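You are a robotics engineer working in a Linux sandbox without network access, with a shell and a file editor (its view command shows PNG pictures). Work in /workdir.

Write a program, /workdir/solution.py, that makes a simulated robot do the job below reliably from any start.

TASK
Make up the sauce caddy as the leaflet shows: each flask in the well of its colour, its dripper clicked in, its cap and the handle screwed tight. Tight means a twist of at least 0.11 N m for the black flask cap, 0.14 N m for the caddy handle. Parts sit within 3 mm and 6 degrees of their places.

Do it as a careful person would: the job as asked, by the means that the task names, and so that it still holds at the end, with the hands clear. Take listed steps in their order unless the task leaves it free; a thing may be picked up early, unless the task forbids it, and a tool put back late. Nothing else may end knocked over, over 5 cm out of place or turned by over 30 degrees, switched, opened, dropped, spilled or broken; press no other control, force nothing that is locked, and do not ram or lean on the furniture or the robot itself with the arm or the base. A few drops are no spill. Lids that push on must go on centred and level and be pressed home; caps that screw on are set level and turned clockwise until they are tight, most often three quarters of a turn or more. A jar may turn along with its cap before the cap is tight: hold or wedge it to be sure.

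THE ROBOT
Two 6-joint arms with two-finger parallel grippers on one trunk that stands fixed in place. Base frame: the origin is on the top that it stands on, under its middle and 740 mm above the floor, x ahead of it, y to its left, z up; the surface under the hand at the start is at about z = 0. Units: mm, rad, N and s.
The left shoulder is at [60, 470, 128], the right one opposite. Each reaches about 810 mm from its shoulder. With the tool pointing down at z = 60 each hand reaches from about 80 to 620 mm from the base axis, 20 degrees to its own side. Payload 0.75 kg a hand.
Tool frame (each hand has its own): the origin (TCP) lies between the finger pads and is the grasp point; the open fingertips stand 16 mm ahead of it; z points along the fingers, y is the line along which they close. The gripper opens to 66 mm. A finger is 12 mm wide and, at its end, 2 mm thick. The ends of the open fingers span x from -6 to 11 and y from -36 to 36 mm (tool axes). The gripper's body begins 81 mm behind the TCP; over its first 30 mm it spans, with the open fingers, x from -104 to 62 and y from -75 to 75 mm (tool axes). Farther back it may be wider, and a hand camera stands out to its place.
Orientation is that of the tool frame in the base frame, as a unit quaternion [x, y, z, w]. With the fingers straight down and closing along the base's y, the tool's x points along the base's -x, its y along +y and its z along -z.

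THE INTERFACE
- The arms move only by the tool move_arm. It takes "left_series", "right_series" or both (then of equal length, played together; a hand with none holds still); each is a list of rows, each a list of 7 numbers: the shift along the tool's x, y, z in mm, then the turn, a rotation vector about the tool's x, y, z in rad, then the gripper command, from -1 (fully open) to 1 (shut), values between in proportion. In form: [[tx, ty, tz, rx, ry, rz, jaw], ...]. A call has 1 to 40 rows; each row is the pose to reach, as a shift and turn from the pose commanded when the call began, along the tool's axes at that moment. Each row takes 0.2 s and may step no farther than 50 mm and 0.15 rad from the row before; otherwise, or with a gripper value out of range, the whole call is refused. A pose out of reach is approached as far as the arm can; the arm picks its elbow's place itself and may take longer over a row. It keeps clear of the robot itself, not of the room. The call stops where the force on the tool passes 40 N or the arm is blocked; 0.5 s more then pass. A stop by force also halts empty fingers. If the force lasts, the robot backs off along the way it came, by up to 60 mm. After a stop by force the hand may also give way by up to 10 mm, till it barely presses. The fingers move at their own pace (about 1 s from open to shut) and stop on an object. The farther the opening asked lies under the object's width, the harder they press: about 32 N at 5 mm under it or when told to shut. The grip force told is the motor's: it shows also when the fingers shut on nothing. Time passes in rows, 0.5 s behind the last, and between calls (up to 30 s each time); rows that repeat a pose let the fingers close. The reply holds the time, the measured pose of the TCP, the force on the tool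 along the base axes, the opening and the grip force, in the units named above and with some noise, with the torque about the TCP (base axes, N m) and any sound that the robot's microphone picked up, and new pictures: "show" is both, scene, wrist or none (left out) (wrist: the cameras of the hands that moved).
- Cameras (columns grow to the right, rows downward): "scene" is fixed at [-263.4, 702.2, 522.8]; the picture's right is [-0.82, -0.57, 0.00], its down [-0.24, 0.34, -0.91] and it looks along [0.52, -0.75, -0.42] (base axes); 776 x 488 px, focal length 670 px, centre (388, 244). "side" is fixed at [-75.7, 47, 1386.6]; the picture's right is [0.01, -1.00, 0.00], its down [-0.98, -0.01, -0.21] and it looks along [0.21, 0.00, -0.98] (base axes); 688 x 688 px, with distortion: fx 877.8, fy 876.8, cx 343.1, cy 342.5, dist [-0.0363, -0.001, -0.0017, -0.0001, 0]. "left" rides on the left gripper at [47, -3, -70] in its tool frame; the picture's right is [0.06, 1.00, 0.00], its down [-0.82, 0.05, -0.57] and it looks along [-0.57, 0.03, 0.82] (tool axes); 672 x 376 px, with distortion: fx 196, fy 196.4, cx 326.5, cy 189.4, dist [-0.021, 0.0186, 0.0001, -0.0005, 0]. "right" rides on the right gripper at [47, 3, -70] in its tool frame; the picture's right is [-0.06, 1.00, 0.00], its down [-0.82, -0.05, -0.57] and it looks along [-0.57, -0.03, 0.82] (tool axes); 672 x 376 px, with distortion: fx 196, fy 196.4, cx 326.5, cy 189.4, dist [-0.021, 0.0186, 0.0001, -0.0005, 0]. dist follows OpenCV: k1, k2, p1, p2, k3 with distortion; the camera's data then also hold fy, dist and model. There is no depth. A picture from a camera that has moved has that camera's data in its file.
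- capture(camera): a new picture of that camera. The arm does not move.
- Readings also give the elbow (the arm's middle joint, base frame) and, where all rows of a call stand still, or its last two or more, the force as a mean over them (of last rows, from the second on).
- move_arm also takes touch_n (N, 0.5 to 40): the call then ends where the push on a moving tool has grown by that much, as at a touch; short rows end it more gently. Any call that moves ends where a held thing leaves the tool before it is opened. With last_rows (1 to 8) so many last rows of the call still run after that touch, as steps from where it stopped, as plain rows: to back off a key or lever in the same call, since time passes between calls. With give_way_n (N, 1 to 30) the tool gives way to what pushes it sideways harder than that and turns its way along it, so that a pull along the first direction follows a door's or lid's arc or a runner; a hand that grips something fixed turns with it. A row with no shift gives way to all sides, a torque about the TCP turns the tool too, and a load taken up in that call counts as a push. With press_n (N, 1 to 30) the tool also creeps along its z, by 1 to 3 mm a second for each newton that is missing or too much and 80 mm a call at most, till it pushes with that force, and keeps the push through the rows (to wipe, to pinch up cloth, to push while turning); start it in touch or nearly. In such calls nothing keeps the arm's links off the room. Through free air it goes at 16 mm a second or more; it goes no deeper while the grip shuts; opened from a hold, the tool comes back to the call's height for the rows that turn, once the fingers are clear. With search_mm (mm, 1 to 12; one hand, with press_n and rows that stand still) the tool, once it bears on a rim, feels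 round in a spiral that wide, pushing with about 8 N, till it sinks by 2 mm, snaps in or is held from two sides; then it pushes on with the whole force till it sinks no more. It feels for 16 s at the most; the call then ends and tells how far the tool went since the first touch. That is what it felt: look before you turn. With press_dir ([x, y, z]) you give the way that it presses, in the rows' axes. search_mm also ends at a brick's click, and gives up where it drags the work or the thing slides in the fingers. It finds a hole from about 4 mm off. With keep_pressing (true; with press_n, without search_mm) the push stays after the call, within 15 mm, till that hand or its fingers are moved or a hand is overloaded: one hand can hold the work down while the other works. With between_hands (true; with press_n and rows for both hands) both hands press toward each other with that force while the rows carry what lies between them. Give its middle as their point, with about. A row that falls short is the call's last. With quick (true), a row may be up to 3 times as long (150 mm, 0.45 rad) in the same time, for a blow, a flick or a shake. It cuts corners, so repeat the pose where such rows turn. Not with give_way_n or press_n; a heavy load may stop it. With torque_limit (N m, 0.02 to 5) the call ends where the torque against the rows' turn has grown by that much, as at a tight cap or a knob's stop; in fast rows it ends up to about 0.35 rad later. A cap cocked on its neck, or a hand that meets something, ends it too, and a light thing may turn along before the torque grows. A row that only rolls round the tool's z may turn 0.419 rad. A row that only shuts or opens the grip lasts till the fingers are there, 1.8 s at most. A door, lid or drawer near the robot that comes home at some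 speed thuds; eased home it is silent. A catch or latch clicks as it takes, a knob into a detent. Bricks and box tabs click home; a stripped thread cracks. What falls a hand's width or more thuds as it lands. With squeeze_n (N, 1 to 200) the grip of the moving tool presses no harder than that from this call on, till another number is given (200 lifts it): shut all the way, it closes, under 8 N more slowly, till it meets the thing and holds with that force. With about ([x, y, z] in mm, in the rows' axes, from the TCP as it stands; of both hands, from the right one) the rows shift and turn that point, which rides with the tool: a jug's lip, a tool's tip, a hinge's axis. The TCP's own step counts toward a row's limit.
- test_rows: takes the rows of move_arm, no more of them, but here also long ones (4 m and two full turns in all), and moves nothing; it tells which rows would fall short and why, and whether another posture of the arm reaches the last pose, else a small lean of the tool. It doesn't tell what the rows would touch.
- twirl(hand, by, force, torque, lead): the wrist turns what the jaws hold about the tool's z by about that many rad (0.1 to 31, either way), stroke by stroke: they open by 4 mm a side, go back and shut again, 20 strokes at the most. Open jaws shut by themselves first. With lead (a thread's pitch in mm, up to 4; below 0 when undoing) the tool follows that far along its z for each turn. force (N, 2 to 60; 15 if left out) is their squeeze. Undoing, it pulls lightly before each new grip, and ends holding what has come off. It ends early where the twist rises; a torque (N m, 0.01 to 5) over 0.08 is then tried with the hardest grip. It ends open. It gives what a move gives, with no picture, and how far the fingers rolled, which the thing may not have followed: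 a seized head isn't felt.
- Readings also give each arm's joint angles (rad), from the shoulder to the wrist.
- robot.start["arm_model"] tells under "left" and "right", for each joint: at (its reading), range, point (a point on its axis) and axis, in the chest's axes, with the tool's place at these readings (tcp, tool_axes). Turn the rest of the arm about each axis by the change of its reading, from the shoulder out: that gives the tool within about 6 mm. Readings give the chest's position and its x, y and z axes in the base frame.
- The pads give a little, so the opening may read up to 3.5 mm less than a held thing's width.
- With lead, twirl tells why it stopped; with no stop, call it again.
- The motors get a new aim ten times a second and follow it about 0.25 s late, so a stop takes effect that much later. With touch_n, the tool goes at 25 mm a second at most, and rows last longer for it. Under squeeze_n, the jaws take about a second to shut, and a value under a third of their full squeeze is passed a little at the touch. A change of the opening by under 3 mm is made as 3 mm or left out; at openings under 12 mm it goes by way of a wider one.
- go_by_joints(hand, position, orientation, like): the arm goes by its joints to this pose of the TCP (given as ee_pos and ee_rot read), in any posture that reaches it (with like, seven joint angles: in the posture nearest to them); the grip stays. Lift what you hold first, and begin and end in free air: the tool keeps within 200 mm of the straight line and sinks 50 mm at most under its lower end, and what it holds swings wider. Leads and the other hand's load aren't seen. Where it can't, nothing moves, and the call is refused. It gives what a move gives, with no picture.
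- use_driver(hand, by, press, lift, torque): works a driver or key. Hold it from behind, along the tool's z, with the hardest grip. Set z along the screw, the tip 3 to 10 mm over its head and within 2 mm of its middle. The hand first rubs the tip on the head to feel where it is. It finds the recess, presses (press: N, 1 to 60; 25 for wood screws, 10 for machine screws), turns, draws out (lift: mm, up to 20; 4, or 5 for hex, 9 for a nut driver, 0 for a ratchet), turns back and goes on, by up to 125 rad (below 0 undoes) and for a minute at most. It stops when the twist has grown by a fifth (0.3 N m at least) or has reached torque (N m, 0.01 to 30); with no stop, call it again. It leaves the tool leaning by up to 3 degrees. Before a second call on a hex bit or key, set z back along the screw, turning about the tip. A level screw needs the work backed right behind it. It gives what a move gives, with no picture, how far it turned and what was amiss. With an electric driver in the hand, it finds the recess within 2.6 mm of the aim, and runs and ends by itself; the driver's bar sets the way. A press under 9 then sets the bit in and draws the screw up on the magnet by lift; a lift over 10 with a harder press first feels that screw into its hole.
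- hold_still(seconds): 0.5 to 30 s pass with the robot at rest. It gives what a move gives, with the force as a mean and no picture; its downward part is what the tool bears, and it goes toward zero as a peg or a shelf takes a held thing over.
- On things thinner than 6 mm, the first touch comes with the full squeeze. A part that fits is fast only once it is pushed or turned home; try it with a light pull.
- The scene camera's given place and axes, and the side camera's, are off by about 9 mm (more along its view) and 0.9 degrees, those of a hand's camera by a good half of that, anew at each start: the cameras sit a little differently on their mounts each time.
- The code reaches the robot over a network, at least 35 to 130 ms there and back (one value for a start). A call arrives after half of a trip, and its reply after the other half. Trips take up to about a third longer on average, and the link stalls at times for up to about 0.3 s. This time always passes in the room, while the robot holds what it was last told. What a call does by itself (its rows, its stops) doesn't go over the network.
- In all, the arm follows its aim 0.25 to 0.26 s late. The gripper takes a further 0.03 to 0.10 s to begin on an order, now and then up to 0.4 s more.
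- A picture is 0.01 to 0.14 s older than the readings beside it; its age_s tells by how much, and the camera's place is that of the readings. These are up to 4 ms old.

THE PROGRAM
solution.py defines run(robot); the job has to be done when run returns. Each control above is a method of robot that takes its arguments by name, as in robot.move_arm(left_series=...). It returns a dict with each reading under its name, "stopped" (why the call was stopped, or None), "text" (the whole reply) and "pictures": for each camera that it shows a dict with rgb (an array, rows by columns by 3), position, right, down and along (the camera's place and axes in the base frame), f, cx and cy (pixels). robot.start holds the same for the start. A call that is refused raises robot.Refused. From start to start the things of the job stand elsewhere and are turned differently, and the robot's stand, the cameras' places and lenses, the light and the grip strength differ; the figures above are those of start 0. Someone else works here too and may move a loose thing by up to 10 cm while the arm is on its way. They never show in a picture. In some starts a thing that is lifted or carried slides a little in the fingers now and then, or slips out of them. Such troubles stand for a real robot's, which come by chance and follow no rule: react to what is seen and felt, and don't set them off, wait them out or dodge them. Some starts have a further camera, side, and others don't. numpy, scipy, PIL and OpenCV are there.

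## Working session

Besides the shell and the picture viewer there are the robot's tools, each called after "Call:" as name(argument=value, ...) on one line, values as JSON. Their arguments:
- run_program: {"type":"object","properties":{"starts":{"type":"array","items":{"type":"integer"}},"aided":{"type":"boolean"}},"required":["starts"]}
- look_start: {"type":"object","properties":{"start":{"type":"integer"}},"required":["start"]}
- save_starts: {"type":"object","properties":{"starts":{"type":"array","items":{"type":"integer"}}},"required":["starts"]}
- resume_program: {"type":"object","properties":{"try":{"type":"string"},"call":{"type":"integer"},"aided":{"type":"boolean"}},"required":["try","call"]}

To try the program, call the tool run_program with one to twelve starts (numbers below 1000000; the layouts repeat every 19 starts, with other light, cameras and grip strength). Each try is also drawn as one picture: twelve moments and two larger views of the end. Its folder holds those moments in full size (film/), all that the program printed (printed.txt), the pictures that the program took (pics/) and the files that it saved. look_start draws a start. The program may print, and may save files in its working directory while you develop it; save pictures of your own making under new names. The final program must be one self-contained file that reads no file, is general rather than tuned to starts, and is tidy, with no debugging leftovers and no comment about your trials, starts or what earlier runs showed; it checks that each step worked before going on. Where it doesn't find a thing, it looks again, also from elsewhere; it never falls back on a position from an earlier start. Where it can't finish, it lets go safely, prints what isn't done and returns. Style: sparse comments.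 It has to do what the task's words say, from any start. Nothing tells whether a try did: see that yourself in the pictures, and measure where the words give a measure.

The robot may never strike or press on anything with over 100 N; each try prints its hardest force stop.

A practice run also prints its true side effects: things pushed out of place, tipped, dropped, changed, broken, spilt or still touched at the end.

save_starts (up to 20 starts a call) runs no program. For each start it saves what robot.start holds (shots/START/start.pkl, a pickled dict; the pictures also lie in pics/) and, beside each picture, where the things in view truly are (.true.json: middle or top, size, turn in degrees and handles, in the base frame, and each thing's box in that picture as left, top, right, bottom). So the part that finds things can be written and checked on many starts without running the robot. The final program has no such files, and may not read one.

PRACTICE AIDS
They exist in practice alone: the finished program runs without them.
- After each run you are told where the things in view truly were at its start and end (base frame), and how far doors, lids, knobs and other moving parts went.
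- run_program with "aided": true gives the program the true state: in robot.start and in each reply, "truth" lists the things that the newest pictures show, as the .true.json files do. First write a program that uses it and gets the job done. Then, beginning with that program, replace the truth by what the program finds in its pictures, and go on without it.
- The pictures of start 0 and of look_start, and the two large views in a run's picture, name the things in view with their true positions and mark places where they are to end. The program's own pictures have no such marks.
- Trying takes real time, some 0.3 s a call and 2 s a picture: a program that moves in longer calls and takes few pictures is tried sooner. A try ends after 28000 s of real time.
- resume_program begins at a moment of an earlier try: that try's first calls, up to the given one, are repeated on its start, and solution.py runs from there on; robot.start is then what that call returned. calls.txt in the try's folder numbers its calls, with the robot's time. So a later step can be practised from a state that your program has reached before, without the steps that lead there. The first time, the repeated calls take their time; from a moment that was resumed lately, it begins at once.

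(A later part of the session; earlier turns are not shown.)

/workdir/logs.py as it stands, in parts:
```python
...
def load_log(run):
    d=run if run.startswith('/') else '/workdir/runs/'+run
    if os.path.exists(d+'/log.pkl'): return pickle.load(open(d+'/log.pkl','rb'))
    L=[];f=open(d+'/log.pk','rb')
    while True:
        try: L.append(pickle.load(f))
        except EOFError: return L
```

```bash
cd /workdir && cat src/p6_hands.py
```

```text
# ---------------------------------------------------------------- handling

def above(T, height):
    return pose(Z * height) @ T


def tip_grip(height, tilt, back=0.):
    """The tool in a standing part's frame, with the fingertips at this height on its axis."""
    return pose((0, 0, height), downward(0, np.radians(tilt))) @ pose((back - 4, 0, -16))


def rod_grip(along, tilt, turn):
    """The tool across the rod of a handle whose x axis points down."""
    return pose((3.5, 0, along), spin(1, np.radians(tilt) + np.pi / 2) @ spin(2, turn)) @ pose((-4, 0, -16))


def turns(count):
    return pose(R=spin(2, np.arange(count) * 2 * np.pi / count))


class Way:
    """How a kind of part is handled. Pairs are for taking and for leaving it; heights are over its seat."""

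    def __init__(self, grips, count, width, spread, lifts, mouth, foot=0, mass=0.):
        self.grips, self.turns, self.width, self.spread, self.lifts = grips, turns(count), width, spread, lifts
        self.mouth, self.foot, self.mass = mouth, foot * Z, mass


class Thread:
    """How a kind of part is screwed: grips with their costs, its height when tight and the twist it needs."""

    def __init__(self, grips, pitch, seat, twist):
        self.grips, self.pitch, self.seat, self.twist = grips, pitch, seat, twist


TILTS = (0, 10, 20, 30, 40, 50)
WAYS = {
    FLASK: Way([(tip_grip(66, tilt, 2), (tilt - 10) / 4) for tilt in TILTS[1:]],
               4, 41.5, (66, 53), (72, 50), mouth=32, mass=.15),
    DRIPPER: Way([(tip_grip(5.7 + tilt / 13, tilt), tilt / 3) for tilt in TILTS],
                 24, 10.5, (32, 28), (36, 22), mouth=8, foot=-8),
    CAP: Way([(tip_grip(10, tilt, -tilt / 20), tilt / 4) for tilt in TILTS],
             24, 27.5, (56, 44), (45, 35), mouth=8),
    HANDLE: Way([(rod_grip(along, tilt, turn), abs(tilt) / 4 + abs(along - 85) / 20 + 20 * (along + 2 * tilt > 100))
                 for along in (85, 50, 120) for tilt in (0, -20, 20, -35, 35) for turn in (0, np.pi)],
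                24, 8.5, (32, 46), (50, 12), mouth=6.5),
}
THREADS = {
    CAP: Thread([(tip_grip(6 + tilt / 12, tilt, 3 - tilt / 7), tilt / 5) for tilt in TILTS[:4]], 3.5, CAP_SEAT, .11),
    HANDLE: Thread([(pose((0, 0, 158.5), downward(0, np.radians(tilt))) @ pose((-1, 0, 0)), tilt / 4)
                    for tilt in TILTS[:4]], 1.25, HANDLE_SEAT, .14),
}
NOTCHES = 48
SUNK = 3.


class Hands(Finder):
    """Takes things up and brings them where they belong."""

    def station(self, arm, tools, lift, opening, ignore, alone=True):
        """The cost of working at each of these tool poses, infinite where the arm cannot."""
        cost = np.full(len(tools), np.inf)
        able = arm.reaches(above(tools, -4)) & arm.reaches(above(tools, lift))
        if able.any():
            q = arm.solve(np.concatenate([above(tools[able], height) for height in (0, lift / 2, lift)]))
            room = self.room(arm, q, opening, ignore, alone=alone).reshape(3, -1).min(0)
            q = q[able.sum():-able.sum()]
            posture = .4 * abs(q[:, 5]) + abs(q[:, 3]) + 60 * np.maximum(0, 1 - q[:, 2]) ** 2 + 8 * np.maximum(0, .6 - q[:, 4])
            cost[able] = np.where(room > 0, posture + .5 * np.maximum(0, 10 - room), np.inf)
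        return cost

    def ends(self, arm, thing, place, grip, end):
        """The best turn, and its cost, for taking (end 0) or leaving (end 1) a thing at a place."""
        way = WAYS[thing.model]
        cost = self.station(arm, place @ way.turns @ grip, way.lifts[end], way.spread[end], [thing])
        return way.turns[cost.argmin()], cost.min()

    def plan(self, thing, start, goal, arms=None, end=1):
        """The cheapest (cost, arm, grip) that takes the thing from one place to another."""
        best = (np.inf, None, None)
        for grip, cost in WAYS[thing.model].grips:
            for arm in arms or self.arms:
                if cost < best[0]:
                    turn, taking = self.ends(arm, thing, start, grip, 0)
                    total = cost + taking + (self.ends(arm, thing, goal, grip, end)[1] if taking < np.inf else 0)
                    if total < best[0]:
                        best = (total, arm, turn @ grip)
        return best

    def need(self, arm, thing, *others):
        """Looks at a thing that must be in its place, and searches for it if it is not."""
        if thing in self.look(arm, thing, *others) and self.look(arm, thing):
            self.find_again(thing)
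            raise Trouble('the %s was not where it had been' % thing.name)

    def check_hold(self, arm, thing):
        if abs(arm.opening - arm.gripped) > 3:
            arm.read(self.robot.hold_still(seconds=1.5))
            arm.gripped = arm.opening
            if arm.opening < 3:
                arm.load = 0.
                thing.parent = thing.local = None
                raise Trouble('the %s slipped out of the hand' % thing.name)
            thing.loosen(SLID * (3, 1, 12, 3, 3, 10))
            self.look(arm, thing)

    def take(self, arm, thing, grip):
        way, planned = WAYS[thing.model], thing.place()
        arm.grip(way.spread[0])
        self.travel(arm, above(planned @ grip, way.lifts[0]))
        thing.root().loosen(level(.5, .005))
        self.need(arm, thing)
        if norm((thing.place() @ grip - planned @ grip)[:3, 3]) > 6:
            raise Trouble('the %s has been moved' % thing.name)
        arm.slide(above(thing.place() @ grip, 12), 18)
        self.look(arm, thing)
        arm.slide(thing.place() @ grip, 6)
        arm.settle(thing.place() @ grip, (4, 0, 16), .8, 1.3)
        arm.grip(0, squeeze_n=200)
        if abs(arm.opening - way.width) > 4:
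            arm.grip(way.spread[0])
            arm.rise(way.lifts[0])
            thing.root().loosen(level(3, .05))
            raise Trouble('the fingers did not close on the %s' % thing.name)
        self.attach(arm, thing)
        self.look(arm, thing)
        arm.load = way.mass
        arm.slide(above(arm.place(), way.lifts[0]), 12)
        self.check_hold(arm, thing)
        self.look(arm, thing)

    def attach(self, arm, thing):
        """The closing fingers push the thing about a little and centre it between them."""
        arm.gripped = arm.opening
        thing.root().loosen(level(1.5, .01))
        thing.hand_to(arm)
        thing.loosen([.2, .5, .2, .005, .006, .012])
        origin, axis = thing.local[:3, 3], thing.local[:3, 2]
        gripped = origin - axis * (origin @ axis)
        slope = np.r_[Y, np.cross(gripped, Y)] @ twists(thing.local)
        self.belief.fuse(np.eye(len(self.belief.P))[thing.slot], np.outer(slope, slope) / .09, -slope * gripped[1] / .09)

    def mate(self, arm, thing, base, seat):
        """Brings the held thing over its seat on the base and lowers it until it has gone in."""
        way = WAYS[thing.model]
        turn, cost = self.ends(arm, thing, base.place() @ seat, inv(thing.local), 1)
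        if cost == np.inf:
            raise Trouble('the %s cannot be brought to its place in this grip' % thing.name)

        def goal(height, aside=(0, 0)):
            return pose((*aside, height)) @ base.place() @ seat @ turn @ inv(thing.local)

        def depth():
            return way.mouth - (thing.place() - base.place() @ seat)[2, 3]

        def look():
            self.check_hold(arm, thing)
            base.root().loosen(level(.3, .003))
            base.loosen(level(.3, .003))
            self.need(arm, base, thing)

        self.travel(arm, goal(way.lifts[1]))
        look()
        arm.slide(goal(way.mouth + 11), 10)
        for attempt in range(20):
            look()
            aside = spin(2, 2.4 * attempt)[:2, 0] * .6 * max(0, attempt - 2) ** .5
            foot = apply(thing.local, way.foot)
            arm.slide(goal(way.mouth + 4, aside), 4)
            arm.settle(goal(way.mouth + 4, aside), foot, .7, 2.5)
            before = (thing.place() - base.place() @ seat)[:3, 3]
            for push in (5.5, 9):
                arm.slide(goal(way.mouth - push, aside), 4, touching=True)
                self.say('mate', thing.name, attempt, before - way.mouth * Z, apply(arm.place(), foot) - apply(goal(way.mouth), foot), arm.force())
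                if depth() > SUNK or arm.force()[2] > 5.5 or thing is self.handle:
                    break
            # A thing that slides in the fingers feels like one that sinks, so only a look can tell.
            if depth() > SUNK:
                self.check_hold(arm, thing)
                thing.loosen(SLID / 3)
                self.look(arm, base, thing)
                self.say('sunk', depth())
                if depth() > SUNK - 1:
                    return goal
            arm.slide(above(arm.place(), 11 + depth()), 6, touching=True)
        raise Trouble('the %s does not go into its place' % thing.name)

    def release(self, arm, thing, base, seat):
        way = WAYS[thing.model]
        local = inv(base.place() @ seat) @ thing.place()
        arm.grip(way.spread[1])
        arm.load = 0.
        thing.put(seat @ pose(R=spin(2, heading(local))), level(.5, .02, .002, .5), base)
        arm.rise(way.lifts[0])

    def press(self, arm, tip, forces):
        """Pushes straight down with growing force until something snaps; whether it did."""
        q, start, side = arm.q, apply(arm.place(), tip), np.zeros(3)
        for force in forces:
            stopped = arm.push(q, tip, side - force * Z)
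            gone, snapped = apply(arm.place(), tip) - start, 'snap' in arm.reply['text']
            side -= .3 * gone * (1, 1, 0)
            if snapped or stopped or gone[2] < -8:
                break
        self.say('press', force, gone, arm.force(), snapped, stopped)
        arm.push(q, tip, np.zeros(3))
        return snapped

    def free_places(self, thing, near):
        """Places on the table with room all round, the nearest first."""
        grid = np.array([(x, y, 0) for x in range(140, 441, 30) for y in range(-330, 331, 30)], float)
        places = pose(grid[np.argsort(norm(grid[:, :2] - near[:2], axis=1))])
        if thing is self.handle:
            places = (places[:, None] @ turns(4) @ LYING).reshape(-1, 4, 4)
        points = apply(places, skin(thing.model)[::5, :3])
        obstacles = [(other.place(), other.model) for other in self.known(thing)] + [(np.eye(4), FIXTURES)]
        gap = np.min([distance(model.solids, apply(inv(place), points)).min(1) for place, model in obstacles], 0)
        return places[gap > 32]

    def set_down(self, arm, thing, places, suits=lambda place: True):
        """Leaves the held thing at the first of the places that the arm can bring it to and that suits."""
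        way = WAYS[thing.model]
        for place in places:
            turn, cost = self.ends(arm, thing, place, inv(thing.local), 0)
            if cost < 15 and suits(place):
                break
        else:
            raise Trouble('no place to put the %s down' % thing.name)
        self.travel(arm, above(place @ turn @ inv(thing.local), 25))
        self.check_hold(arm, thing)
        self.look(arm, thing)
        goal = place @ turn @ inv(thing.local)
        arm.slide(above(goal, 7), 8)
        arm.slide(above(goal, -3), 4, touching=True)
        arm.grip(way.spread[0])
        arm.load = 0.
        thing.put(place @ turn, level(2.5, .04))
        arm.rise(way.lifts[0])
        self.need(arm, thing)

    def relay(self, thing, goal, arms=None):
        """Moves a thing to a place on the table from where one of the arms can take it to its goal."""
        def suits(place):
            return self.plan(thing, place, goal, arms)[0] < 16

        start = thing.place()
        places = self.free_places(thing, np.array([260, start[1, 3] / 6]))[:160]
        for k, place in enumerate(places):
            _, arm, grip = self.plan(thing, start, place, end=0) if suits(place) else (0, None, None)
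            if arm:
                self.take(arm, thing, grip)
                return self.set_down(arm, thing, places[k:], suits)
        raise Trouble('the %s is out of reach' % thing.name)

    def held_by_knob(self):
        return self.handle.held() and inv(self.handle.local)[2, 3] > 145

    def pass_handle(self, giver, meeting, grip):
        """The giver holds the handle out by its rod and the other hand takes it by the knob."""
        handle, taker, way = self.handle, self.other(giver), WAYS[HANDLE]
        turn, cost = self.ends(giver, handle, meeting, inv(handle.local), 1)
        if cost == np.inf:
            raise Trouble('the handle cannot be held out in this grip')
        self.travel(giver, meeting @ turn @ inv(handle.local))
        self.check_hold(giver, handle)
        self.look(giver, handle)
        cost = self.station(taker, handle.place() @ way.turns @ grip, 1, 56, [handle], alone=False)
        if cost.min() == np.inf:
            raise Trouble('the knob cannot be reached')
        grip = way.turns[cost.argmin()] @ grip
        taker.grip(56)
        self.travel(taker, handle.place() @ above(grip, 55), alone=False)
        for height in (20, 0):
            self.look(taker, handle)
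            taker.slide(handle.place() @ above(grip, height), 12)
        self.look(taker, handle)
        taker.settle(handle.place() @ grip)
        taker.grip(0, squeeze_n=200)
        if abs(taker.opening - 28) > 4:
            taker.grip(56)
            taker.slide(handle.place() @ above(grip, 55))
            raise Trouble('the fingers did not close on the knob')
        giver.grip(36)
        self.attach(taker, handle)
        handle.loosen([.7, .3, .7, .01, .02, .001])
        giver.slide(giver.place() @ pose((0, 0, -60)))
        self.look(giver, handle)
        self.look(taker, handle)
        self.park(giver)
        self.active = taker

    def strokes(self, thing, origin):
        """The best arm, grip and clockwise run of turns for screwing a thing that stands at the origin."""
        best, circle = (np.inf, None, None, None), turns(NOTCHES)[::-1]
        for arm in self.arms:
            for grip, cost in THREADS[thing.model].grips:
                tools = pose(origin) @ circle @ grip
                costs = self.station(arm, tools, 25, 44, [thing])
                costs[abs(arm.solve(tools)[:, 5]) > 2.6] = np.inf
                for count in (4, 8, 12, 16, 24, 32):
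                    runs = (np.arange(NOTCHES)[:, None] + np.arange(count + 2)) % NOTCHES
                    totals = cost + costs[runs].max(1) + 80 / count
                    if totals.min() < best[0]:
                        best = (totals.min(), arm, grip, circle[runs[totals.argmin()]])
        if best[1] is None:
            raise Trouble('neither hand has room to screw the %s' % thing.name)
        return best[1:]

    def screw(self, thing):
        """Turns a thing clockwise, stroke by stroke, until the twist is enough; the grip slips before a thread strips."""
        thread = THREADS[thing.model]
        arm, grip, run = self.strokes(thing, thing.place()[:3, 3])
        self.say('strokes', thing.name, arm.name, 180 - np.degrees(lean(grip)), len(run))
        head = grip[2, 3] * Z

        def tools(notches):
            return pose(apply(thing.place(), head) - head) @ run[notches] @ grip

        at, turned, idle, peaks, twist = len(run) // 2, 0, [], [], 0.
        arm.grip(44)
        self.travel(arm, above(tools(at), 25))
        self.need(arm, thing)
        arm.slide(tools(at), 10)
        while turned < 6 * NOTCHES and twist < thread.twist + .05:
            arm.follow(arm.pace(np.vstack([arm.q, arm.solve(tools(np.arange(at, -1, -1)))]), 25, .14))
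            self.look(arm, thing)
            arm.slide(tools(1))
            idle.append(arm.twist())
            arm.settle(tools(1), tolerance=.8)
            arm.grip(0, squeeze_n=19 + 2 * len(peaks))
            if abs(arm.opening - 27.5) > 4:
                break
            at, axis, start, high = 1, pose(apply(thing.place(), head)), arm.place(), []
            while at < len(run) - 1 and len(high) < 3:
                notches = np.arange(at + 1, min(at + (2 if high else 9), len(run)))
                gone = (notches - 1) / NOTCHES
                path = axis @ pose(-gone[:, None] * thread.pitch * Z, spin(2, -2 * np.pi * gone)) @ inv(axis) @ start
                limit = {} if high else {'torque_limit': .07}
                stopped = arm.follow(arm.solve(path), touching=True, onset=.008, **limit)
                reached = notches[norm((path - arm.place())[:, :3, :3], axis=(1, 2)).argmin()]
                at, turned = reached, turned + reached - at
                self.say('   turn', at, turned, arm.twist(), arm.opening, arm.force(), (arm.place() - path[reached - notches[0]])[:3, 3], stopped)
                if arm.opening < 23:
                    break
                if stopped or high or arm.twist() > np.median(idle) + .11:
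                    high.append(arm.twist())
                else:
                    idle.append(arm.twist())
            peaks = peaks + [peak - np.median(idle) for peak in high] if high else []
            twist = sorted(peaks + [0, 0])[-2]
            arm.grip(44)
            thing.local = above(thing.local, -(at - 1) * thread.pitch / NOTCHES)
            thing.local[2, 3] = max(thing.local[2, 3], thread.seat)
            thing.root().loosen(level(.5, .005))
            thing.parent.loosen(level(.4, .01))
            thing.loosen(level(.2, 0, .005, .8))
            self.say(' stroke', turned, twist, np.median(idle), thing.local[:3, 3])
        arm.rise(25)
        self.need(arm, thing)
        self.say('screwed', thing.local[:3, 3], np.degrees(lean(thing.local)))
        if twist < thread.twist + .05 or thing.local[2, 3] > thread.seat + 3.5:
            raise Trouble('the %s is not screwed tight' % thing.name)
```

```bash
cd /workdir && cat src/p7_job.py exp/full.py build.py sub.py
```

```text
# ---------------------------------------------------------------- the job

class Job(Hands):
    """The leaflet's steps. Each does one piece of its work from whatever state things are in."""

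    def __init__(self, robot):
        super().__init__(robot)
        self.done = set()

    def seats(self, thing):
        """The (base, seat) pairs that are open to a part."""
        if thing.model is FLASK:
            return [(self.caddy, pose((*WELLS[thing.name.split()[0]], WELL_FLOOR)))]
        if thing.model is HANDLE:
            return [(self.caddy, pose(Z * HANDLE_REST))]
        taken = [other.parent for other in self.known(thing) if other.model is thing.model]
        height = FLASK_TOP if thing.model is DRIPPER else CAP_REST
        return [(flask, pose(Z * height)) for flask in self.flasks.values() if flask not in taken]

    def fetch(self, parts):
        """Takes up one of the parts, the one for the most awkward seat first; returns (arm, part, base, seat)."""
        for part in parts:
            if part.held():
                base, seat = min(self.seats(part), key=lambda option: self.ends(
                    part.parent, part, option[0].place() @ option[1], inv(part.local), 1)[1])
                return part.parent, part, base, seat
        plans = [[(*self.plan(part, part.place(), base.place() @ seat), part, base, seat)
                  for base, seat in self.seats(part)] for part in parts]
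        costs = np.array([[min(plan[0], 1e3) for plan in row] for row in plans])
        pairs = zip(*linear_sum_assignment(costs ** 2)) if costs.shape[1] > 1 else ((k, 0) for k in range(len(parts)))
        _, arm, grip, part, base, seat = max((plans[i][k] for i, k in pairs), key=lambda plan: plan[0] if plan[1] else -1)
        self.say('fetch', part.name, base.name, _, arm and (arm.name, 180 - np.degrees(lean(grip))))
        if arm is None:
            self.relay(part, base.place() @ seat)
            return self.fetch(parts)
        self.take(arm, part, grip)
        return arm, part, base, seat

    def confirm(self, arm, part, seat, tolerance):
        """Looks whether a part that was let go sits on its seat."""
        part.parent.loosen(level(.5, .005))
        part.loosen(level(0, 0, .01, 2.5))
        self.need(arm, part)
        self.say('confirm', part.name, (part.local - seat)[:3, 3], np.degrees(lean(part.local)))
        if abs(part.local[2, 3] - seat[2, 3]) > tolerance or lean(part.local) > .1:
            raise Trouble('the %s does not sit right' % part.name)

    def place_flask(self, flasks):
        arm, flask, caddy, seat = self.fetch(flasks)
        goal = self.mate(arm, flask, caddy, seat)
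        arm.slide(goal(-2), 8, touching=True)
        self.release(arm, flask, caddy, seat)
        self.confirm(arm, flask, seat, 3)
        flask.put(seat @ pose(R=spin(2, heading(flask.local))), level(.5, .02), caddy)
        self.done.add(flask)

    def click_dripper(self, drippers):
        arm, dripper, flask, seat = self.fetch(drippers)
        self.mate(arm, dripper, flask, seat)
        if not self.press(arm, dripper.local[:3, 3], (6, 12, 18, 23, 28, 33)):
            arm.rise(25)
            raise Trouble('the dripper did not click in')
        self.release(arm, dripper, flask, seat)
        self.done.add(dripper)
        self.confirm(arm, dripper, seat, 3)
        dripper.put(seat, level(.2, 0), flask)

    def screw_cap(self, caps):
        cap = next((cap for cap in caps if cap.rides_on(self.caddy)), None)
        if cap is None:
            arm, cap, flask, seat = self.fetch(caps)
            goal = self.mate(arm, cap, flask, seat)
            arm.slide(goal(-2), 4, touching=True)
            self.release(arm, cap, flask, seat)
            self.confirm(arm, cap, seat, 4)
        self.screw(cap)
        self.done.add(cap)

    def screw_handle(self, handles):
        handle, = handles
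        (caddy, seat), = self.seats(handle)
        if handle.parent is not caddy:
            arm, grip, _ = self.strokes(handle, apply(caddy.place(), seat[:3, 3]))
            if not self.held_by_knob():
                giver = self.other(arm)
                meeting = pose((280, 0, 310), spin(0, -arm.side * np.pi / 4)) @ pose((0, 0, -160))
                if handle.parent is arm:
                    self.tidy_up()
                if not handle.held():
                    if self.plan(handle, handle.place(), meeting, [giver])[0] > 20:
                        self.relay(handle, meeting, [giver])
                    self.take(giver, handle, self.plan(handle, handle.place(), meeting, [giver])[2])
                self.pass_handle(giver, meeting, grip)
            arm = handle.parent
            goal = self.mate(arm, handle, caddy, seat)
            arm.slide(goal(-1), 4, touching=True)
            self.release(arm, handle, caddy, seat)
            handle.loosen(level(0, 0, .03, .5))
            self.confirm(arm, handle, seat, 4)
        self.screw(handle)
        self.done.add(handle)

    def take_stock(self, parts):
        """Frees the hands of what they should not hold, and finds the parts that were lost."""
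        for arm in self.arms:
            if self.load_of(arm):
                self.attempt(self.check_hold, arm, self.load_of(arm))
            if arm.jaw == 1 and not self.load_of(arm):
                arm.grip(44)
        for part in parts:
            if part.local is None:
                self.find_again(part)

    def tidy_up(self):
        """Puts down whatever a hand still holds."""
        for arm in self.arms:
            thing = self.load_of(arm)
            if thing and thing.model is DRIPPER:
                seat = max(SOCKETS, key=lambda seat: min([norm((other.local - seat)[:3, 3]) for other in self.known()
                                                          if other.parent is self.holder], default=0))
                goal = self.mate(arm, thing, self.holder, seat)
                arm.slide(goal(-1), 4, touching=True)
                self.release(arm, thing, self.holder, seat)
            elif thing:
                self.set_down(arm, thing, self.free_places(thing, thing.place()[:3, 3]))

    def attempt(self, step, *arguments):
        try:
            step(*arguments)
            return True
        except (Trouble, self.robot.Refused) as trouble:
            print(trouble)
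            return False

    def work(self):
        """Goes through the steps in order; returns the parts that are not in place."""
        steps = [(self.place_flask, list(self.flasks.values())), (self.click_dripper, self.drippers),
                 (self.screw_cap, self.caps), (self.screw_handle, [self.handle])]
        if any(self.attempt(self.survey) for _ in range(2)):
            for step, parts in steps:
                failures = 0
                while failures < 7 and not self.done.issuperset(parts):
                    left = [part for part in parts if part not in self.done]
                    failures = 0 if self.attempt(self.take_stock, left) and self.attempt(step, left) else failures + 1
                    if failures in (2, 4):
                        self.attempt(self.tidy_up)
                if failures:
                    break
        self.attempt(self.tidy_up)
        for arm in self.arms:
            self.attempt(self.park, arm)
        return [part.name for _, parts in steps for part in parts if part not in self.done]


def run(robot):
    missing = Job(robot).work()
    print('not done: ' + ', '.join(missing) if missing else 'the caddy is made up')
import pickle, time, sys, traceback, os
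np.set_printoptions(precision=2,suppress=True,linewidth=200)
class Logged:
    def __init__(s,robot):
        s.r=robot;s.start=robot.start;s.Refused=robot.Refused;s.n=0;s.t=0;s.f=open('log.pk','wb');s.put('start',{},robot.start);s.truth=[]
    def put(s,*e): pickle.dump(e,s.f);s.f.flush()
    def __getattr__(s,name):
        def call(**k):
            o=getattr(s.r,name)(**k);s.n+=1;s.t=o.get('t',s.t);s.put(name,k,o);s.truth=o.get('truth') or s.truth
            extra=[l for l in o['text'].split('\n') if 'sound' in l.lower() or 'heard' in l.lower()]
            if o.get('stopped') or extra: s.c.say('!!',o.get('stopped'),*extra)
            return o
        return call
class Dev(Job):
    def __init__(s,robot):
        s.out=open('say.txt','w');robot.c=s;Arm.log=staticmethod(lambda *w:s.say('       ',*w));super().__init__(robot)
    def say(s,*w): print('%d %.0fs'%(s.robot.n,s.robot.t),*[round(x,3) if isinstance(x,float) else x for x in w],file=s.out,flush=True)
    def say_find(s,t,p,sh): s.say('   find',t.name,p[:2,3].round(),round(sh,2))
    def note(s,group,best,a):
        g=[t for t in group if t.match.count>=10]
        if g: s.say('      look %.2f%s'%(best,'' if a is None else ' SLACK %.1f'%a[0]),' | '.join('%s n%d %.2f su%.0f %s'%(t.name[:6],t.match.count,t.match.share,t.match.surprise,np.round(t.match.step[:3],1)) for t in g))
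    def attempt(s,step,*a):
        try: step(*a);ok=True;step.__name__ in ('take_stock','check_hold') or s.say('OK',step.__name__)
        except (Trouble,s.robot.Refused) as e:
            s.say('TROUBLE',step.__name__,e,'<',' '.join('%s:%d'%(f.name,f.lineno) for f in traceback.extract_tb(sys.exc_info()[2])[1:]));print(s.robot.n,e);ok=False
            s.troubles=getattr(s,'troubles',0)+1
            if s.troubles>MAX_TROUBLES: raise SystemExit
        s.dump();return ok
    def dump(c):
        ids=c.arms+c.things;n=c.things[-1].slot.stop
        d=dict(P=c.belief.P[:n,:n],active=c.active and c.arms.index(c.active),done=[ids.index(t) for t in c.done],
           arms=[{k:getattr(a,k) for k in ('error','table_colour','jaw','load','slack','q_seen','mount','aimed','doubt','gripped','q','opening','reply')} for a in c.arms],
           things=[(t.parent and ids.index(t.parent),t.local) for t in c.things])
        os.makedirs('ck',exist_ok=True);pickle.dump(d,open('ck/%d.ck'%c.robot.n,'wb'))
    def restore(c,path):
        d=pickle.load(open(path,'rb'));ids=c.arms+c.things
        c.belief.P=d['P'];c.active=None if d['active'] is None else c.arms[d['active']];c.done={ids[k] for k in d['done']}
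        for a,v in zip(c.arms,d['arms']): a.__dict__.update({k:x for k,x in v.items() if x is not None})
        for t,(p,l) in zip(c.things,d['things']): t.parent=None if p is None else ids[p];t.local=l
        c.survey=lambda:None
MAX_TROUBLES=8
RESUME=None
def run(robot):
    t0=time.process_time();r=Logged(robot)
    if RESUME: r.start=pickle.load(open('/workdir/shots/0/start.pkl','rb'))
    c=Dev(r)
    if RESUME: c.restore('/workdir/runs/%s/ck/%d.ck'%RESUME)
    try: print('missing',c.work())
    except SystemExit: print('gave up')
    except Exception: traceback.print_exc(file=sys.stdout);traceback.print_exc(file=c.out)
    print('cpu %.0f calls %d'%(time.process_time()-t0,r.n))
import sys,glob
parts=sorted(glob.glob('src/p*.py'))
s=''.join(open(f).read() for f in parts)
for f in sys.argv[1:]: s+='\n\n'+open(f).read()
open('solution.py','w').write(s.rstrip()+'\n')
compile(s,'solution.py','exec')
def sub(f,a,b):
    f='/workdir/'+f;s=open(f).read();assert s.count(a)==1,(f,a,s.count(a));open(f,'w').write(s.replace(a,b))
```

```bash
cd /workdir && grep -l "left the tool" runs/*/say.txt; for r in $(grep -l "left the tool" runs/0[23]*/say.txt); do echo == $r; grep -v -e ' look ' -e ' miss ' -e ' find ' $r | grep -B2 -A5 "left the tool" | cut -c1-220 | head -30; done; cat logs.py; cat cmds.py
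```

```text
runs/023_start38/say.txt
runs/024_start49/say.txt
runs/031_start69/say.txt
== runs/023_start38/say.txt
55 109s OK place_flask
55 109s fetch yellow flask caddy 0.635 ('left', np.float64(10.000000000000028))
64 122s !! stopped in row 6 (left hand): the held thing left the tool; the commanded pose is now the measured one
71 131s mate yellow flask 0 [-0.4  -0.11  3.85] [-0.86  0.09 -4.24] [ 3.9 -5.   0.2]
75 137s confirm yellow flask [0.24 0.25 1.15] 0.183
75 137s OK place_flask
75 137s fetch red flask caddy 0.601 ('left', np.float64(10.000000000000028))
91 159s mate red flask 0 [0.18 0.05 4.59] [ 0.35 -0.11 -1.74] [0.4 0.3 8.8]
== runs/024_start49/say.txt
575 950s screwed [  0.26   0.71 111.82] 1.0
575 950s OK screw_cap
586 968s !! stopped in row 5 (right hand): the held thing left the tool; the commanded pose is now the measured one heard: thud
586 968s TROUBLE screw_handle the right arm was stopped: stopped in row 5 (right hand): the held thing left the tool; the commanded pose is now the measured one < screw_handle:1536 pass_handle:1345 travel:912
609 1009s TROUBLE screw_handle the handle slipped out of the hand < screw_handle:1536 pass_handle:1346 check_hold:1196
609 1009s OK tidy_up
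616 1021s         trim right [-0.77 -0.32  2.29] [-1.31 -0.32  1.01] [ 0.   -9.59  0.    4.62  8.07 -3.5 ] [ 1.78 -5.61  1.49  4.95  3.63 -4.77]
617 1022s         trim right [ 1.33  0.25 -0.  ] [0.69 0.4  0.99] [ 0.    0.    0.   -8.34 -3.07  5.94] [-1.41 -2.28 -1.69 -1.07  1.8  -0.52]
618 1024s         trim right [-0.69 -0.37 -1.99] [-0.64 -1.29 -1.67] [ 0.    8.06  0.    3.63 -1.9  -2.51] [-0.42  4.42  2.63  1.81 -1.16  1.08]
== runs/031_start69/say.txt
53 119s OK place_flask
53 119s fetch brown flask caddy 0.925 ('left', np.float64(10.000000000000028))
62 132s !! stopped in row 7 (left hand): the held thing left the tool; the commanded pose is now the measured one
66 136s !! stopped in row 5 (left hand): the held thing left the tool; the commanded pose is now the measured one
66 136s TROUBLE place_flask the left arm was stopped: stopped in row 5 (left hand): the held thing left the tool; the commanded pose is now the measured one < place_flask:1493 mate:1243 travel:897
67 138s TROUBLE check_hold the brown flask slipped out of the hand < check_hold:1184
119 236s TROUBLE take_stock the brown flask cannot be found < take_stock:1555 find_again:1079
119 236s OK tidy_up
171 342s TROUBLE take_stock the brown flask cannot be found < take_stock:1555 find_again:1079
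223 449s TROUBLE take_stock the brown flask cannot be found < take_stock:1555 find_again:1079
import pickle,os
def load_log(run):
    d=run if run.startswith('/') else '/workdir/runs/'+run
    if os.path.exists(d+'/log.pkl'): return pickle.load(open(d+'/log.pkl','rb'))
    L=[];f=open(d+'/log.pk','rb')
    while True:
        try: L.append(pickle.load(f))
        except EOFError: return L
"""cmd.py: reconstruct the commanded joints from a log"""
import sys,numpy as np
from logs import load_log
g={};exec(open('/workdir/src/p0_base.py').read(),g)
globals().update({k:g[k] for k in 'pose rot inverse forward gravity inv Rotation apply norm rotvec'.split()})
def series(run,h):
    L=load_log(run);stand=pose((60,470*(1 if h=='left' else -1),128))
    rp=lambda o:inv(stand)@pose(o[h+'_ee_pos'],Rotation.from_quat(o[h+'_ee_rot']).as_matrix())
    C=rp(L[0][2]);out=[]
    for i,(n,k,o) in enumerate(L):
        if h+'_ee_pos' not in o: continue
        rows=k.get(h+'_series');path=[]
        if rows:
            path=[C@pose(r[:3],rot(r[3:6])) for r in rows];C=path[-1]
            if o.get('stopped'): C=rp(o)
        out.append(dict(i=i,n=n,t=o['t'],rows=len(path),path=inverse(np.array(path)) if path else None,c=inverse(C),q=inverse(rp(o)),C=C,T=rp(o),stop=o.get('stopped'),F=o[h+'_force'],w=o[h+'_width']))
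    return out
if __name__=='__main__':
    np.set_printoptions(precision=1,suppress=True,linewidth=220)
    S=series(sys.argv[1],sys.argv[2]);a,b=map(int,sys.argv[3:5])
    f=lambda v:' '.join('%6.1f'%x for x in v)
    for p,s in zip(S,S[1:]):
        if a<=s['i']<=b: print(s['i'],s['n'][:3],'%2d'%s['rows'],'dc',f(1000*(s['c']-p['c'])),'| dq',f(1000*(s['q']-p['q'])),'| q-c',f(1000*(s['q']-s['c'])),(s['stop'] or '')[:20])
```

```bash
cd /workdir && cat exp/drop.py rck.py st.py see.py; ls runs | tail -30
```

```text
def run(robot):
    r=Logged(robot);c=Dev(r);c.attempt(c.survey);rng=np.random.default_rng(int(abs(robot.start['left_ee_pos'][0])*10))
    parts=list(c.flasks.values())[:3]+c.drippers+c.caps
    for p in parts:
        try:
            _,arm,grip=c.plan(p,p.place(),c.caddy.place()@pose((37,37,WELL_FLOOR if p.model is FLASK else 130)))
            if arm is None: continue
            p0=p.place()[:3,3];c.take(arm,p,grip);h=rng.choice([0,30,70,110])
            if h: arm.rise(h)
            nm={FLASK:p.name.split()[0],CAP:'cap',DRIPPER:'white dripper'}[p.model]
            before=[t['centre'] for t in r.truth if nm in t['name']];z=p.place()[2,3]
            arm.grip(arm.opening+8);o=r.hold_still(seconds=3);arm.load=0.
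            after=[t for t in o['truth'] if nm in t['name'] and min(norm(np.array(t['centre'])-b) for b in before)>2]
            print(r.n,p.name,'from z %.0f'%z,[((np.array(t['centre'])-p0*(1,1,0)).round().tolist(),t['tilt']) for t in after])
            p.parent=p.local=None
            if after and after[0]['tilt']<3 and p.model is FLASK: p.put(pose((*after[0]['centre'][:2],0),spin(2,np.radians(after[0]['yaw']))),level(3,.05))
        except Trouble as e: print(p.name,e)
    c.dump()
    for views in SURVEYS:
        for arm in c.arms: arm.grip(66);c.sweep(arm,views)
"""rck.py: load(run, call) -> Dev restored at a checkpoint, with a fake robot replaying the log"""
import sys,os,pickle
from logs import load_log
def load(run,call,own=False,out='/tmp/rp'):
    g={};exec(open('/workdir/runs/%s/solution.py'%run if own else '/workdir/solution.py').read(),g)
    np=g['np'];L=load_log(run);os.makedirs(out,exist_ok=True);os.chdir(out)
    class Fake:
        Refused=KeyError
        def __init__(s): s.start=L[0][2];s.n=call;s.t=0;s.truth=[];s.stop=1e9
        def __getattr__(s,name):
            def f(**k):
                def jaw(k): return [v[0][6] for n,v in k.items() if n.endswith('_series')]
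                if s.n>=s.stop or s.n+1>=len(L): raise SystemExit
                if name=='move_arm' and (L[s.n+1][0]!=name or not np.allclose(jaw(L[s.n+1][1]),jaw(k))):
                    j=s.n+1
                    while L[j][0]==name and not np.allclose(jaw(L[j][1]),jaw(k)): j+=1
                    if L[j][0]!=name:
                        j=s.n
                        while L[j][0]!=name: j-=1
                        return L[j][2]
                    s.n=j;return L[j][2]
                s.n+=1
                while L[s.n][0]!=name:
                    s.n+=1
                s.t=L[s.n][2].get('t',s.t);s.truth=L[s.n][2].get('truth') or s.truth
                return L[s.n][2]
            return f
    c=g['Dev'](Fake());c.dump=lambda:None
    if call: c.restore('/workdir/runs/%s/ck/%d.ck'%(run,call))
    return g,c,L
def overlay(g,c,s,things=None,crop=(150,0,520,376),k=2):
    import cv2;np=g['np'];inv=g['inv']
    im=cv2.resize(s.rgb[:,:,::-1],None,fx=k,fy=k,interpolation=cv2.INTER_CUBIC);arm=s.arm;view=inv(arm.place(s.q)@arm.eye())
    for t in things or c.known():
        E=g['Edges'](s,t.model,view@t.place(),[(view@o.place(),o.model) for o in c.known(t)])
        for u in E.u: im[tuple(np.clip(np.round(u*k+(k-1)/2).astype(int)[::-1],0,np.array(im.shape[:2])-1))]=(255,255,0)
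    return im[crop[1]*k:crop[3]*k,crop[0]*k:crop[2]*k].copy()
def watch(g,c,calls,fn):
    """calls fn(call, shot, things) after each look at these calls"""
    def look(arm,*things):
        keep=[];old=arm.shoot
        arm.shoot=lambda:keep.append(old()) or keep[0]
        out=type(c).look(c,arm,*things);del arm.shoot
        if c.robot.n in calls: fn(c.robot.n,keep[0],things)
        if c.robot.n>=max(calls): raise SystemExit
        return out
    c.look=look
def go(c):
    try: c.work()
    except SystemExit: pass
"""per-run summary"""
import sys,re,glob
for r in sorted(sum([glob.glob('runs/'+a+'*') for a in sys.argv[1:]],[])):
    L=open(r+'/say.txt').read().split('\n');o=[];last=None;tw=[];t=None
    for l in L:
        w=l.split()
        if len(w)<3: continue
        if w[2]=='mate': m=re.search(r'(\w+) (\d+) \[',l);last=m.group(1)[0]+m.group(2)
        if w[2]=='sunk': o.append(last+('' if float(w[3])>2 else '?'))
        if w[2]=='stroke': t=w[3]+':'+w[4]
        if w[2]=='screwed': tw.append(t)
    print(r[5:],' '.join(o),'|',' '.join(tw))
    for l in L:
        if 'TROUBLE' in l or ('!!' in l and 'snap' not in l and 'torque grew' not in l): print('     ',l[:170])
import sys,cv2,numpy as np
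from logs import load_log
def tile(ims,out,cols=3):
    cols=min(cols,len(ims))
    while len(ims)%cols: ims.append(0*ims[0])
    cv2.imwrite(out,np.vstack([np.hstack(ims[i:i+cols]) for i in range(0,len(ims),cols)]))
if __name__=='__main__':
    a=sys.argv[1:];crop=(150,0,520,376);s=1.2;cols=3
    if a[0].startswith('c='): v=list(map(float,a.pop(0)[2:].split(',')));crop=list(map(int,v[:4]));s=v[4];cols=int(v[5]) if len(v)>5 else 3
    ims=[]
    for x in a:
        if '_' in x: L=load_log(x);continue
        c=int(x)
        while L[c][0]!='capture': c-=1
        im=list(L[c][2]['pictures'].values())[0]['rgb'][crop[1]:crop[3],crop[0]:crop[2],::-1];im=cv2.resize(im,None,fx=s,fy=s,interpolation=cv2.INTER_CUBIC);cv2.putText(im,str(c),(5,20),0,.7,(0,255,255),2);ims.append(im)
    tile(ims,'/tmp/m.png',cols)
023_start46
023_start49
024_start38
024_start39
024_start42
024_start44
024_start46
024_start49
025_start38
026_start38
027_start38
028_start38
029_start38
030_start38
031_start59
031_start60
031_start62
031_start64
031_start66
031_start67
031_start69
031_start70
031_start71
031_start72
031_start73
031_start74
032_start60
032_start71
032_start73
032_start74
```

```bash
cd /workdir && cat > tmp.py <<'E'
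from logs import load_log
import numpy as np
np.set_printoptions(precision=1,suppress=True,linewidth=200)
for run,a,b,h,nm in (('023_start38',61,72,'left','yellow'),('031_start69',59,68,'left','brown'),('024_start49',580,588,'right','handle')):
    L=load_log(run);print(run)
    for i in range(a,b):
        n,k,o=L[i]
        tr=[(t['centre'],t['tilt']) for t in o.get('truth') or [] if nm in t['name']]
        print(i,n,len(k.get(h+'_series',[])),o.get('t'),o.get(h+'_ee_pos'),o.get(h+'_width'),o.get(h+'_grasp_force'),o.get(h+'_force'),(o.get('stopped') or '')[:30],tr)
E
python tmp.py; python see.py 031_start69 61 64 65 023_start38 63 65 67
```

```text
Traceback (most recent call last):
  File "/workdir/tmp.py", line 5, in <module>
    L=load_log(run);print(run)
  File "/workdir/logs.py", line 5, in load_log
    L=[];f=open(d+'/log.pk','rb')
           ~~~~^^^^^^^^^^^^^^^^^^
FileNotFoundError: [Errno 2] No such file or directory: '/workdir/runs/023_start38/log.pk'
Traceback (most recent call last):
  File "/workdir/see.py", line 12, in <module>
    if '_' in x: L=load_log(x);continue
                   ~~~~~~~~^^^
  File "/workdir/logs.py", line 5, in load_log
    L=[];f=open(d+'/log.pk','rb')
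           ~~~~^^^^^^^^^^^^^^^^^^
FileNotFoundError: [Errno 2] No such file or directory: '/workdir/runs/023_start38/log.pk'
```

View /tmp/m.png

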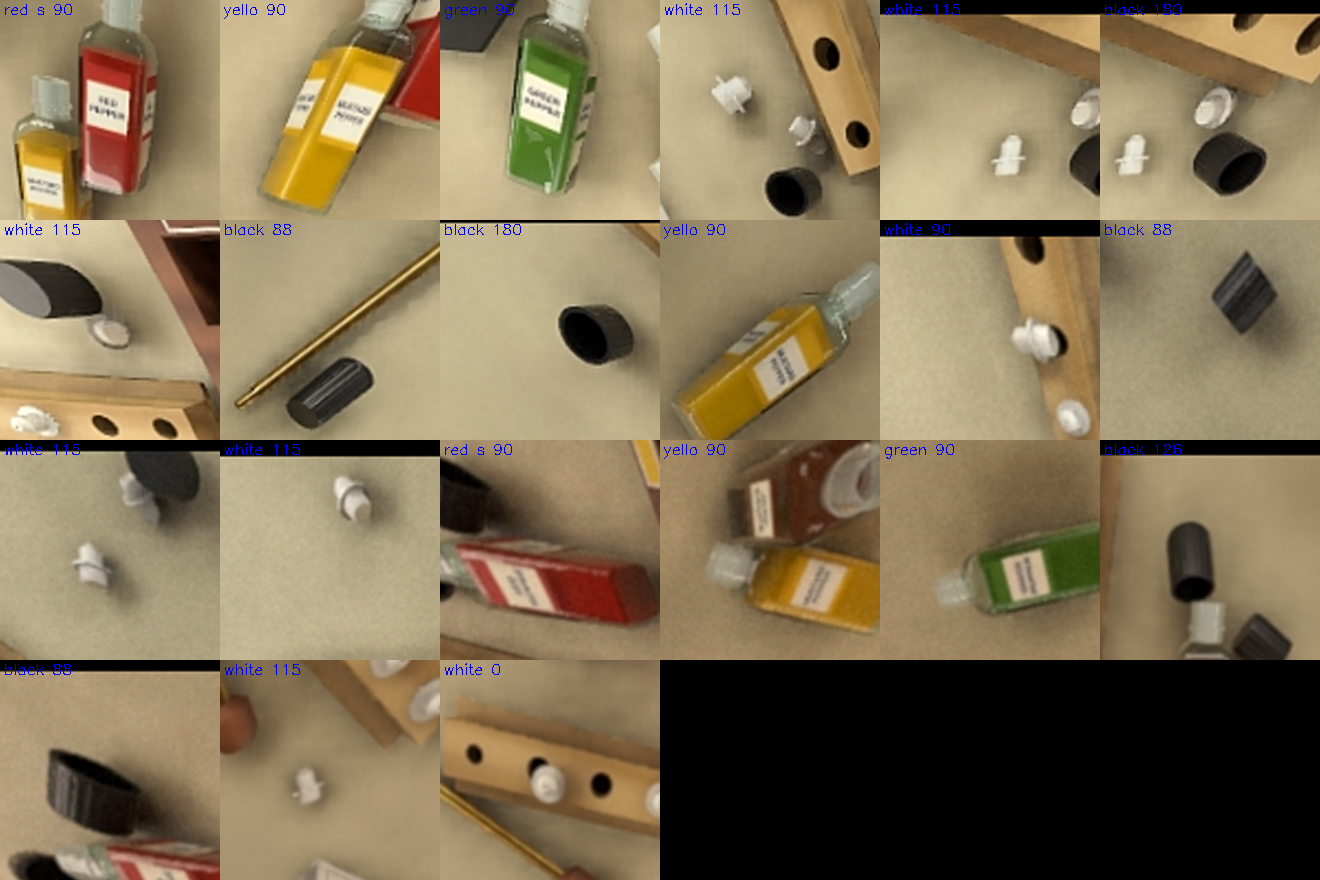

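```bash
cd /workdir && df -h . | tail -1; ls runs/*/log.pk | wc -l; sed -i "s/('023_start38',61,72,'left','yellow'),//" tmp.py; python tmp.py; nproc; free -g | head -2
```

```text
/dev/vda        252G  5.4G   76G   7% /
22
031_start69
59 move_arm 6 127.9 [392.5, 329.1, 79.8] 65.5 0.0 [0.7, -1.8, 2.9]  [([393.0, 325.0, 62.0], 0)]
60 move_arm 1 129.6 [392.4, 329.1, 79.4] 41.6 28.6 [-0.9, -1.4, 2.5]  [([394.0, 325.0, 62.0], 0)]
61 capture 0 None None None None None  [([394.0, 325.0, 62.0], 0)]
62 move_arm 10 131.5 [390.7, 330.1, 135.7] 22.1 28.7 [-1.1, -0.3, -1.1] stopped in row 7 (left hand):  [([390.0, 328.0, 63.0], 0)]
63 hold_still 0 133.6 [390.6, 330.3, 135.9] 22.1 29.1 [0.4, -0.3, 0.7]  [([390.0, 329.0, 63.0], 0)]
64 capture 0 None None None None None  [([390.0, 329.0, 63.0], 0)]
65 capture 0 None None None None None  [([390.0, 329.0, 63.0], 0)]
66 move_arm 23 136.3 [389.4, 330.9, 244.0] 0.0 22.5 [-0.5, 0.5, -0.5] stopped in row 5 (left hand):  [([336.0, 388.0, 21.0], 90)]
67 hold_still 0 138.3 [389.4, 330.9, 244.0] 0.0 22.9 [0.1, -0.2, -1.3]  [([336.0, 388.0, 21.0], 90)]
2
               total        used        free      shared  buff/cache   available
Mem:               3           0           3           0           0           3Traceback (most recent call last):
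  File "/workdir/tmp.py", line 5, in <module>
    L=load_log(run);print(run)
  File "/workdir/logs.py", line 5, in load_log
    L=[];f=open(d+'/log.pk','rb')
           ~~~~^^^^^^^^^^^^^^^^^^
FileNotFoundError: [Errno 2] No such file or directory: '/workdir/runs/024_start49/log.pk'
```

```bash
cd /workdir && cp -r src src_032 && ls runs/032_start*/ck; cat > tmp.py <<'E'
from logs import load_log
for s in (60,71,73):
    L=load_log('032_start%d'%s);print(s,len(L))
    for t in L[-1][2]['truth']: print('  ',t['name'],t['centre'],t.get('tilt'),t.get('yaw'))
print(t)
E
python tmp.py; head -3 runs/032_start60/calls.txt; tail -2 runs/032_start60/calls.txt
```

```text
runs/032_start60/ck:
202.ck
30.ck

runs/032_start71/ck:
177.ck
30.ck

runs/032_start73/ck:
188.ck
30.ck

runs/032_start74/ck:
185.ck
30.ck
60 259
   sauce caddy [211.0, 47.0, 20.0] 0 177.0
   red sauce flask [248.0, -133.0, 21.0] 90 -96.0
   yellow sauce flask [311.0, 255.0, 21.0] 90 162.0
   green sauce flask [110.0, 263.0, 21.0] 90 -175.0
   brown sauce flask [287.0, 303.0, 62.0] 0 14.0
   white dripper [361.0, -129.0, 34.0] 0 -131.0
   black flask cap [253.0, -217.0, 20.0] 126 174.0
   white dripper [350.0, -169.0, 34.0] 0 -61.0
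   black flask cap [204.0, -166.0, 14.0] 88 -128.0
   white dripper [429.0, -159.0, 9.0] 115 173.0
   black flask cap [76.0, -271.0, 16.0] 0 17.0
   white dripper [335.0, -243.0, 42.0] 0 -104.0
   black flask cap [117.0, -233.0, 16.0] 0 106.0
   caddy handle [364.0, -291.0, 10.0] 86 -53.0
   dripper holder [338.0, -209.0, 15.0] 0 -106.0
71 234
   sauce caddy [243.0, 23.0, 20.0] 0 -83.0
   red sauce flask [260.0, 341.0, 21.0] 90 -56.0
   yellow sauce flask [262.0, 265.0, 21.0] 90 36.0
   green sauce flask [154.0, 351.0, 21.0] 90 -18.0
   brown sauce flask [114.0, 159.0, 62.0] 0 19.0
   white dripper [347.0, -112.0, 9.0] 115 -72.0
   black flask cap [228.0, -144.0, 16.0] 0 -164.0
   white dripper [385.0, -146.0, 9.0] 115 32.0
   black flask cap [370.0, -84.0, 16.0] 180 28.0
   white dripper [250.0, -131.0, 9.0] 115 -139.0
   black flask cap [131.0, -221.0, 14.0] 88 -91.0
   white dripper [311.0, -189.0, 34.0] 0 -69.0
   black flask cap [401.0, -275.0, 16.0] 180 97.0
   caddy handle [85.0, -252.0, 10.0] 86 -78.0
   dripper holder [312.0, -189.0, 15.0] 0 -88.0
73 245
   sauce caddy [318.0, -45.0, 20.0] 0 -92.0
   red sauce flask [336.0, 134.0, 62.0] 0 83.0
   yellow sauce flask [274.0, 254.0, 21.0] 90 -89.0
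   green sauce flask [118.0, 243.0, 62.0] 0 149.0
   brown sauce flask [450.0, 91.0, 62.0] 0 -113.0
   white dripper [398.0, -181.0, 34.0] 0 -94.0
   black flask cap [336.0, -177.0, 16.0] 0 -127.0
   white dripper [405.0, -223.0, 37.0] 90 -94.0
   black flask cap [143.0, -163.0, 14.0] 88 82.0
   white dripper [214.0, -271.0, 8.0] 115 16.0
   black flask cap [189.0, -264.0, 16.0] 0 -130.0
   white dripper [267.0, -283.0, 9.0] 115 77.0
   black flask cap [208.0, -428.0, 16.0] 0 -98.0
   caddy handle [475.0, -33.0, 10.0] 86 -13.0
   dripper holder [392.0, -264.0, 15.0] 0 -94.0
{'name': 'dripper holder', 'centre': [392.0, -264.0, 15.0], 'size': [208.0, 56.0, 30.0], 'yaw': -94.0, 'tilt': 0, 'foot_top_z': [0.0, 30.0]}
1 2.4 s move_arm
2 6.6 s move_arm
3 6.7 s capture
257 470.7 s move_arm
258 470.7 s capture
```

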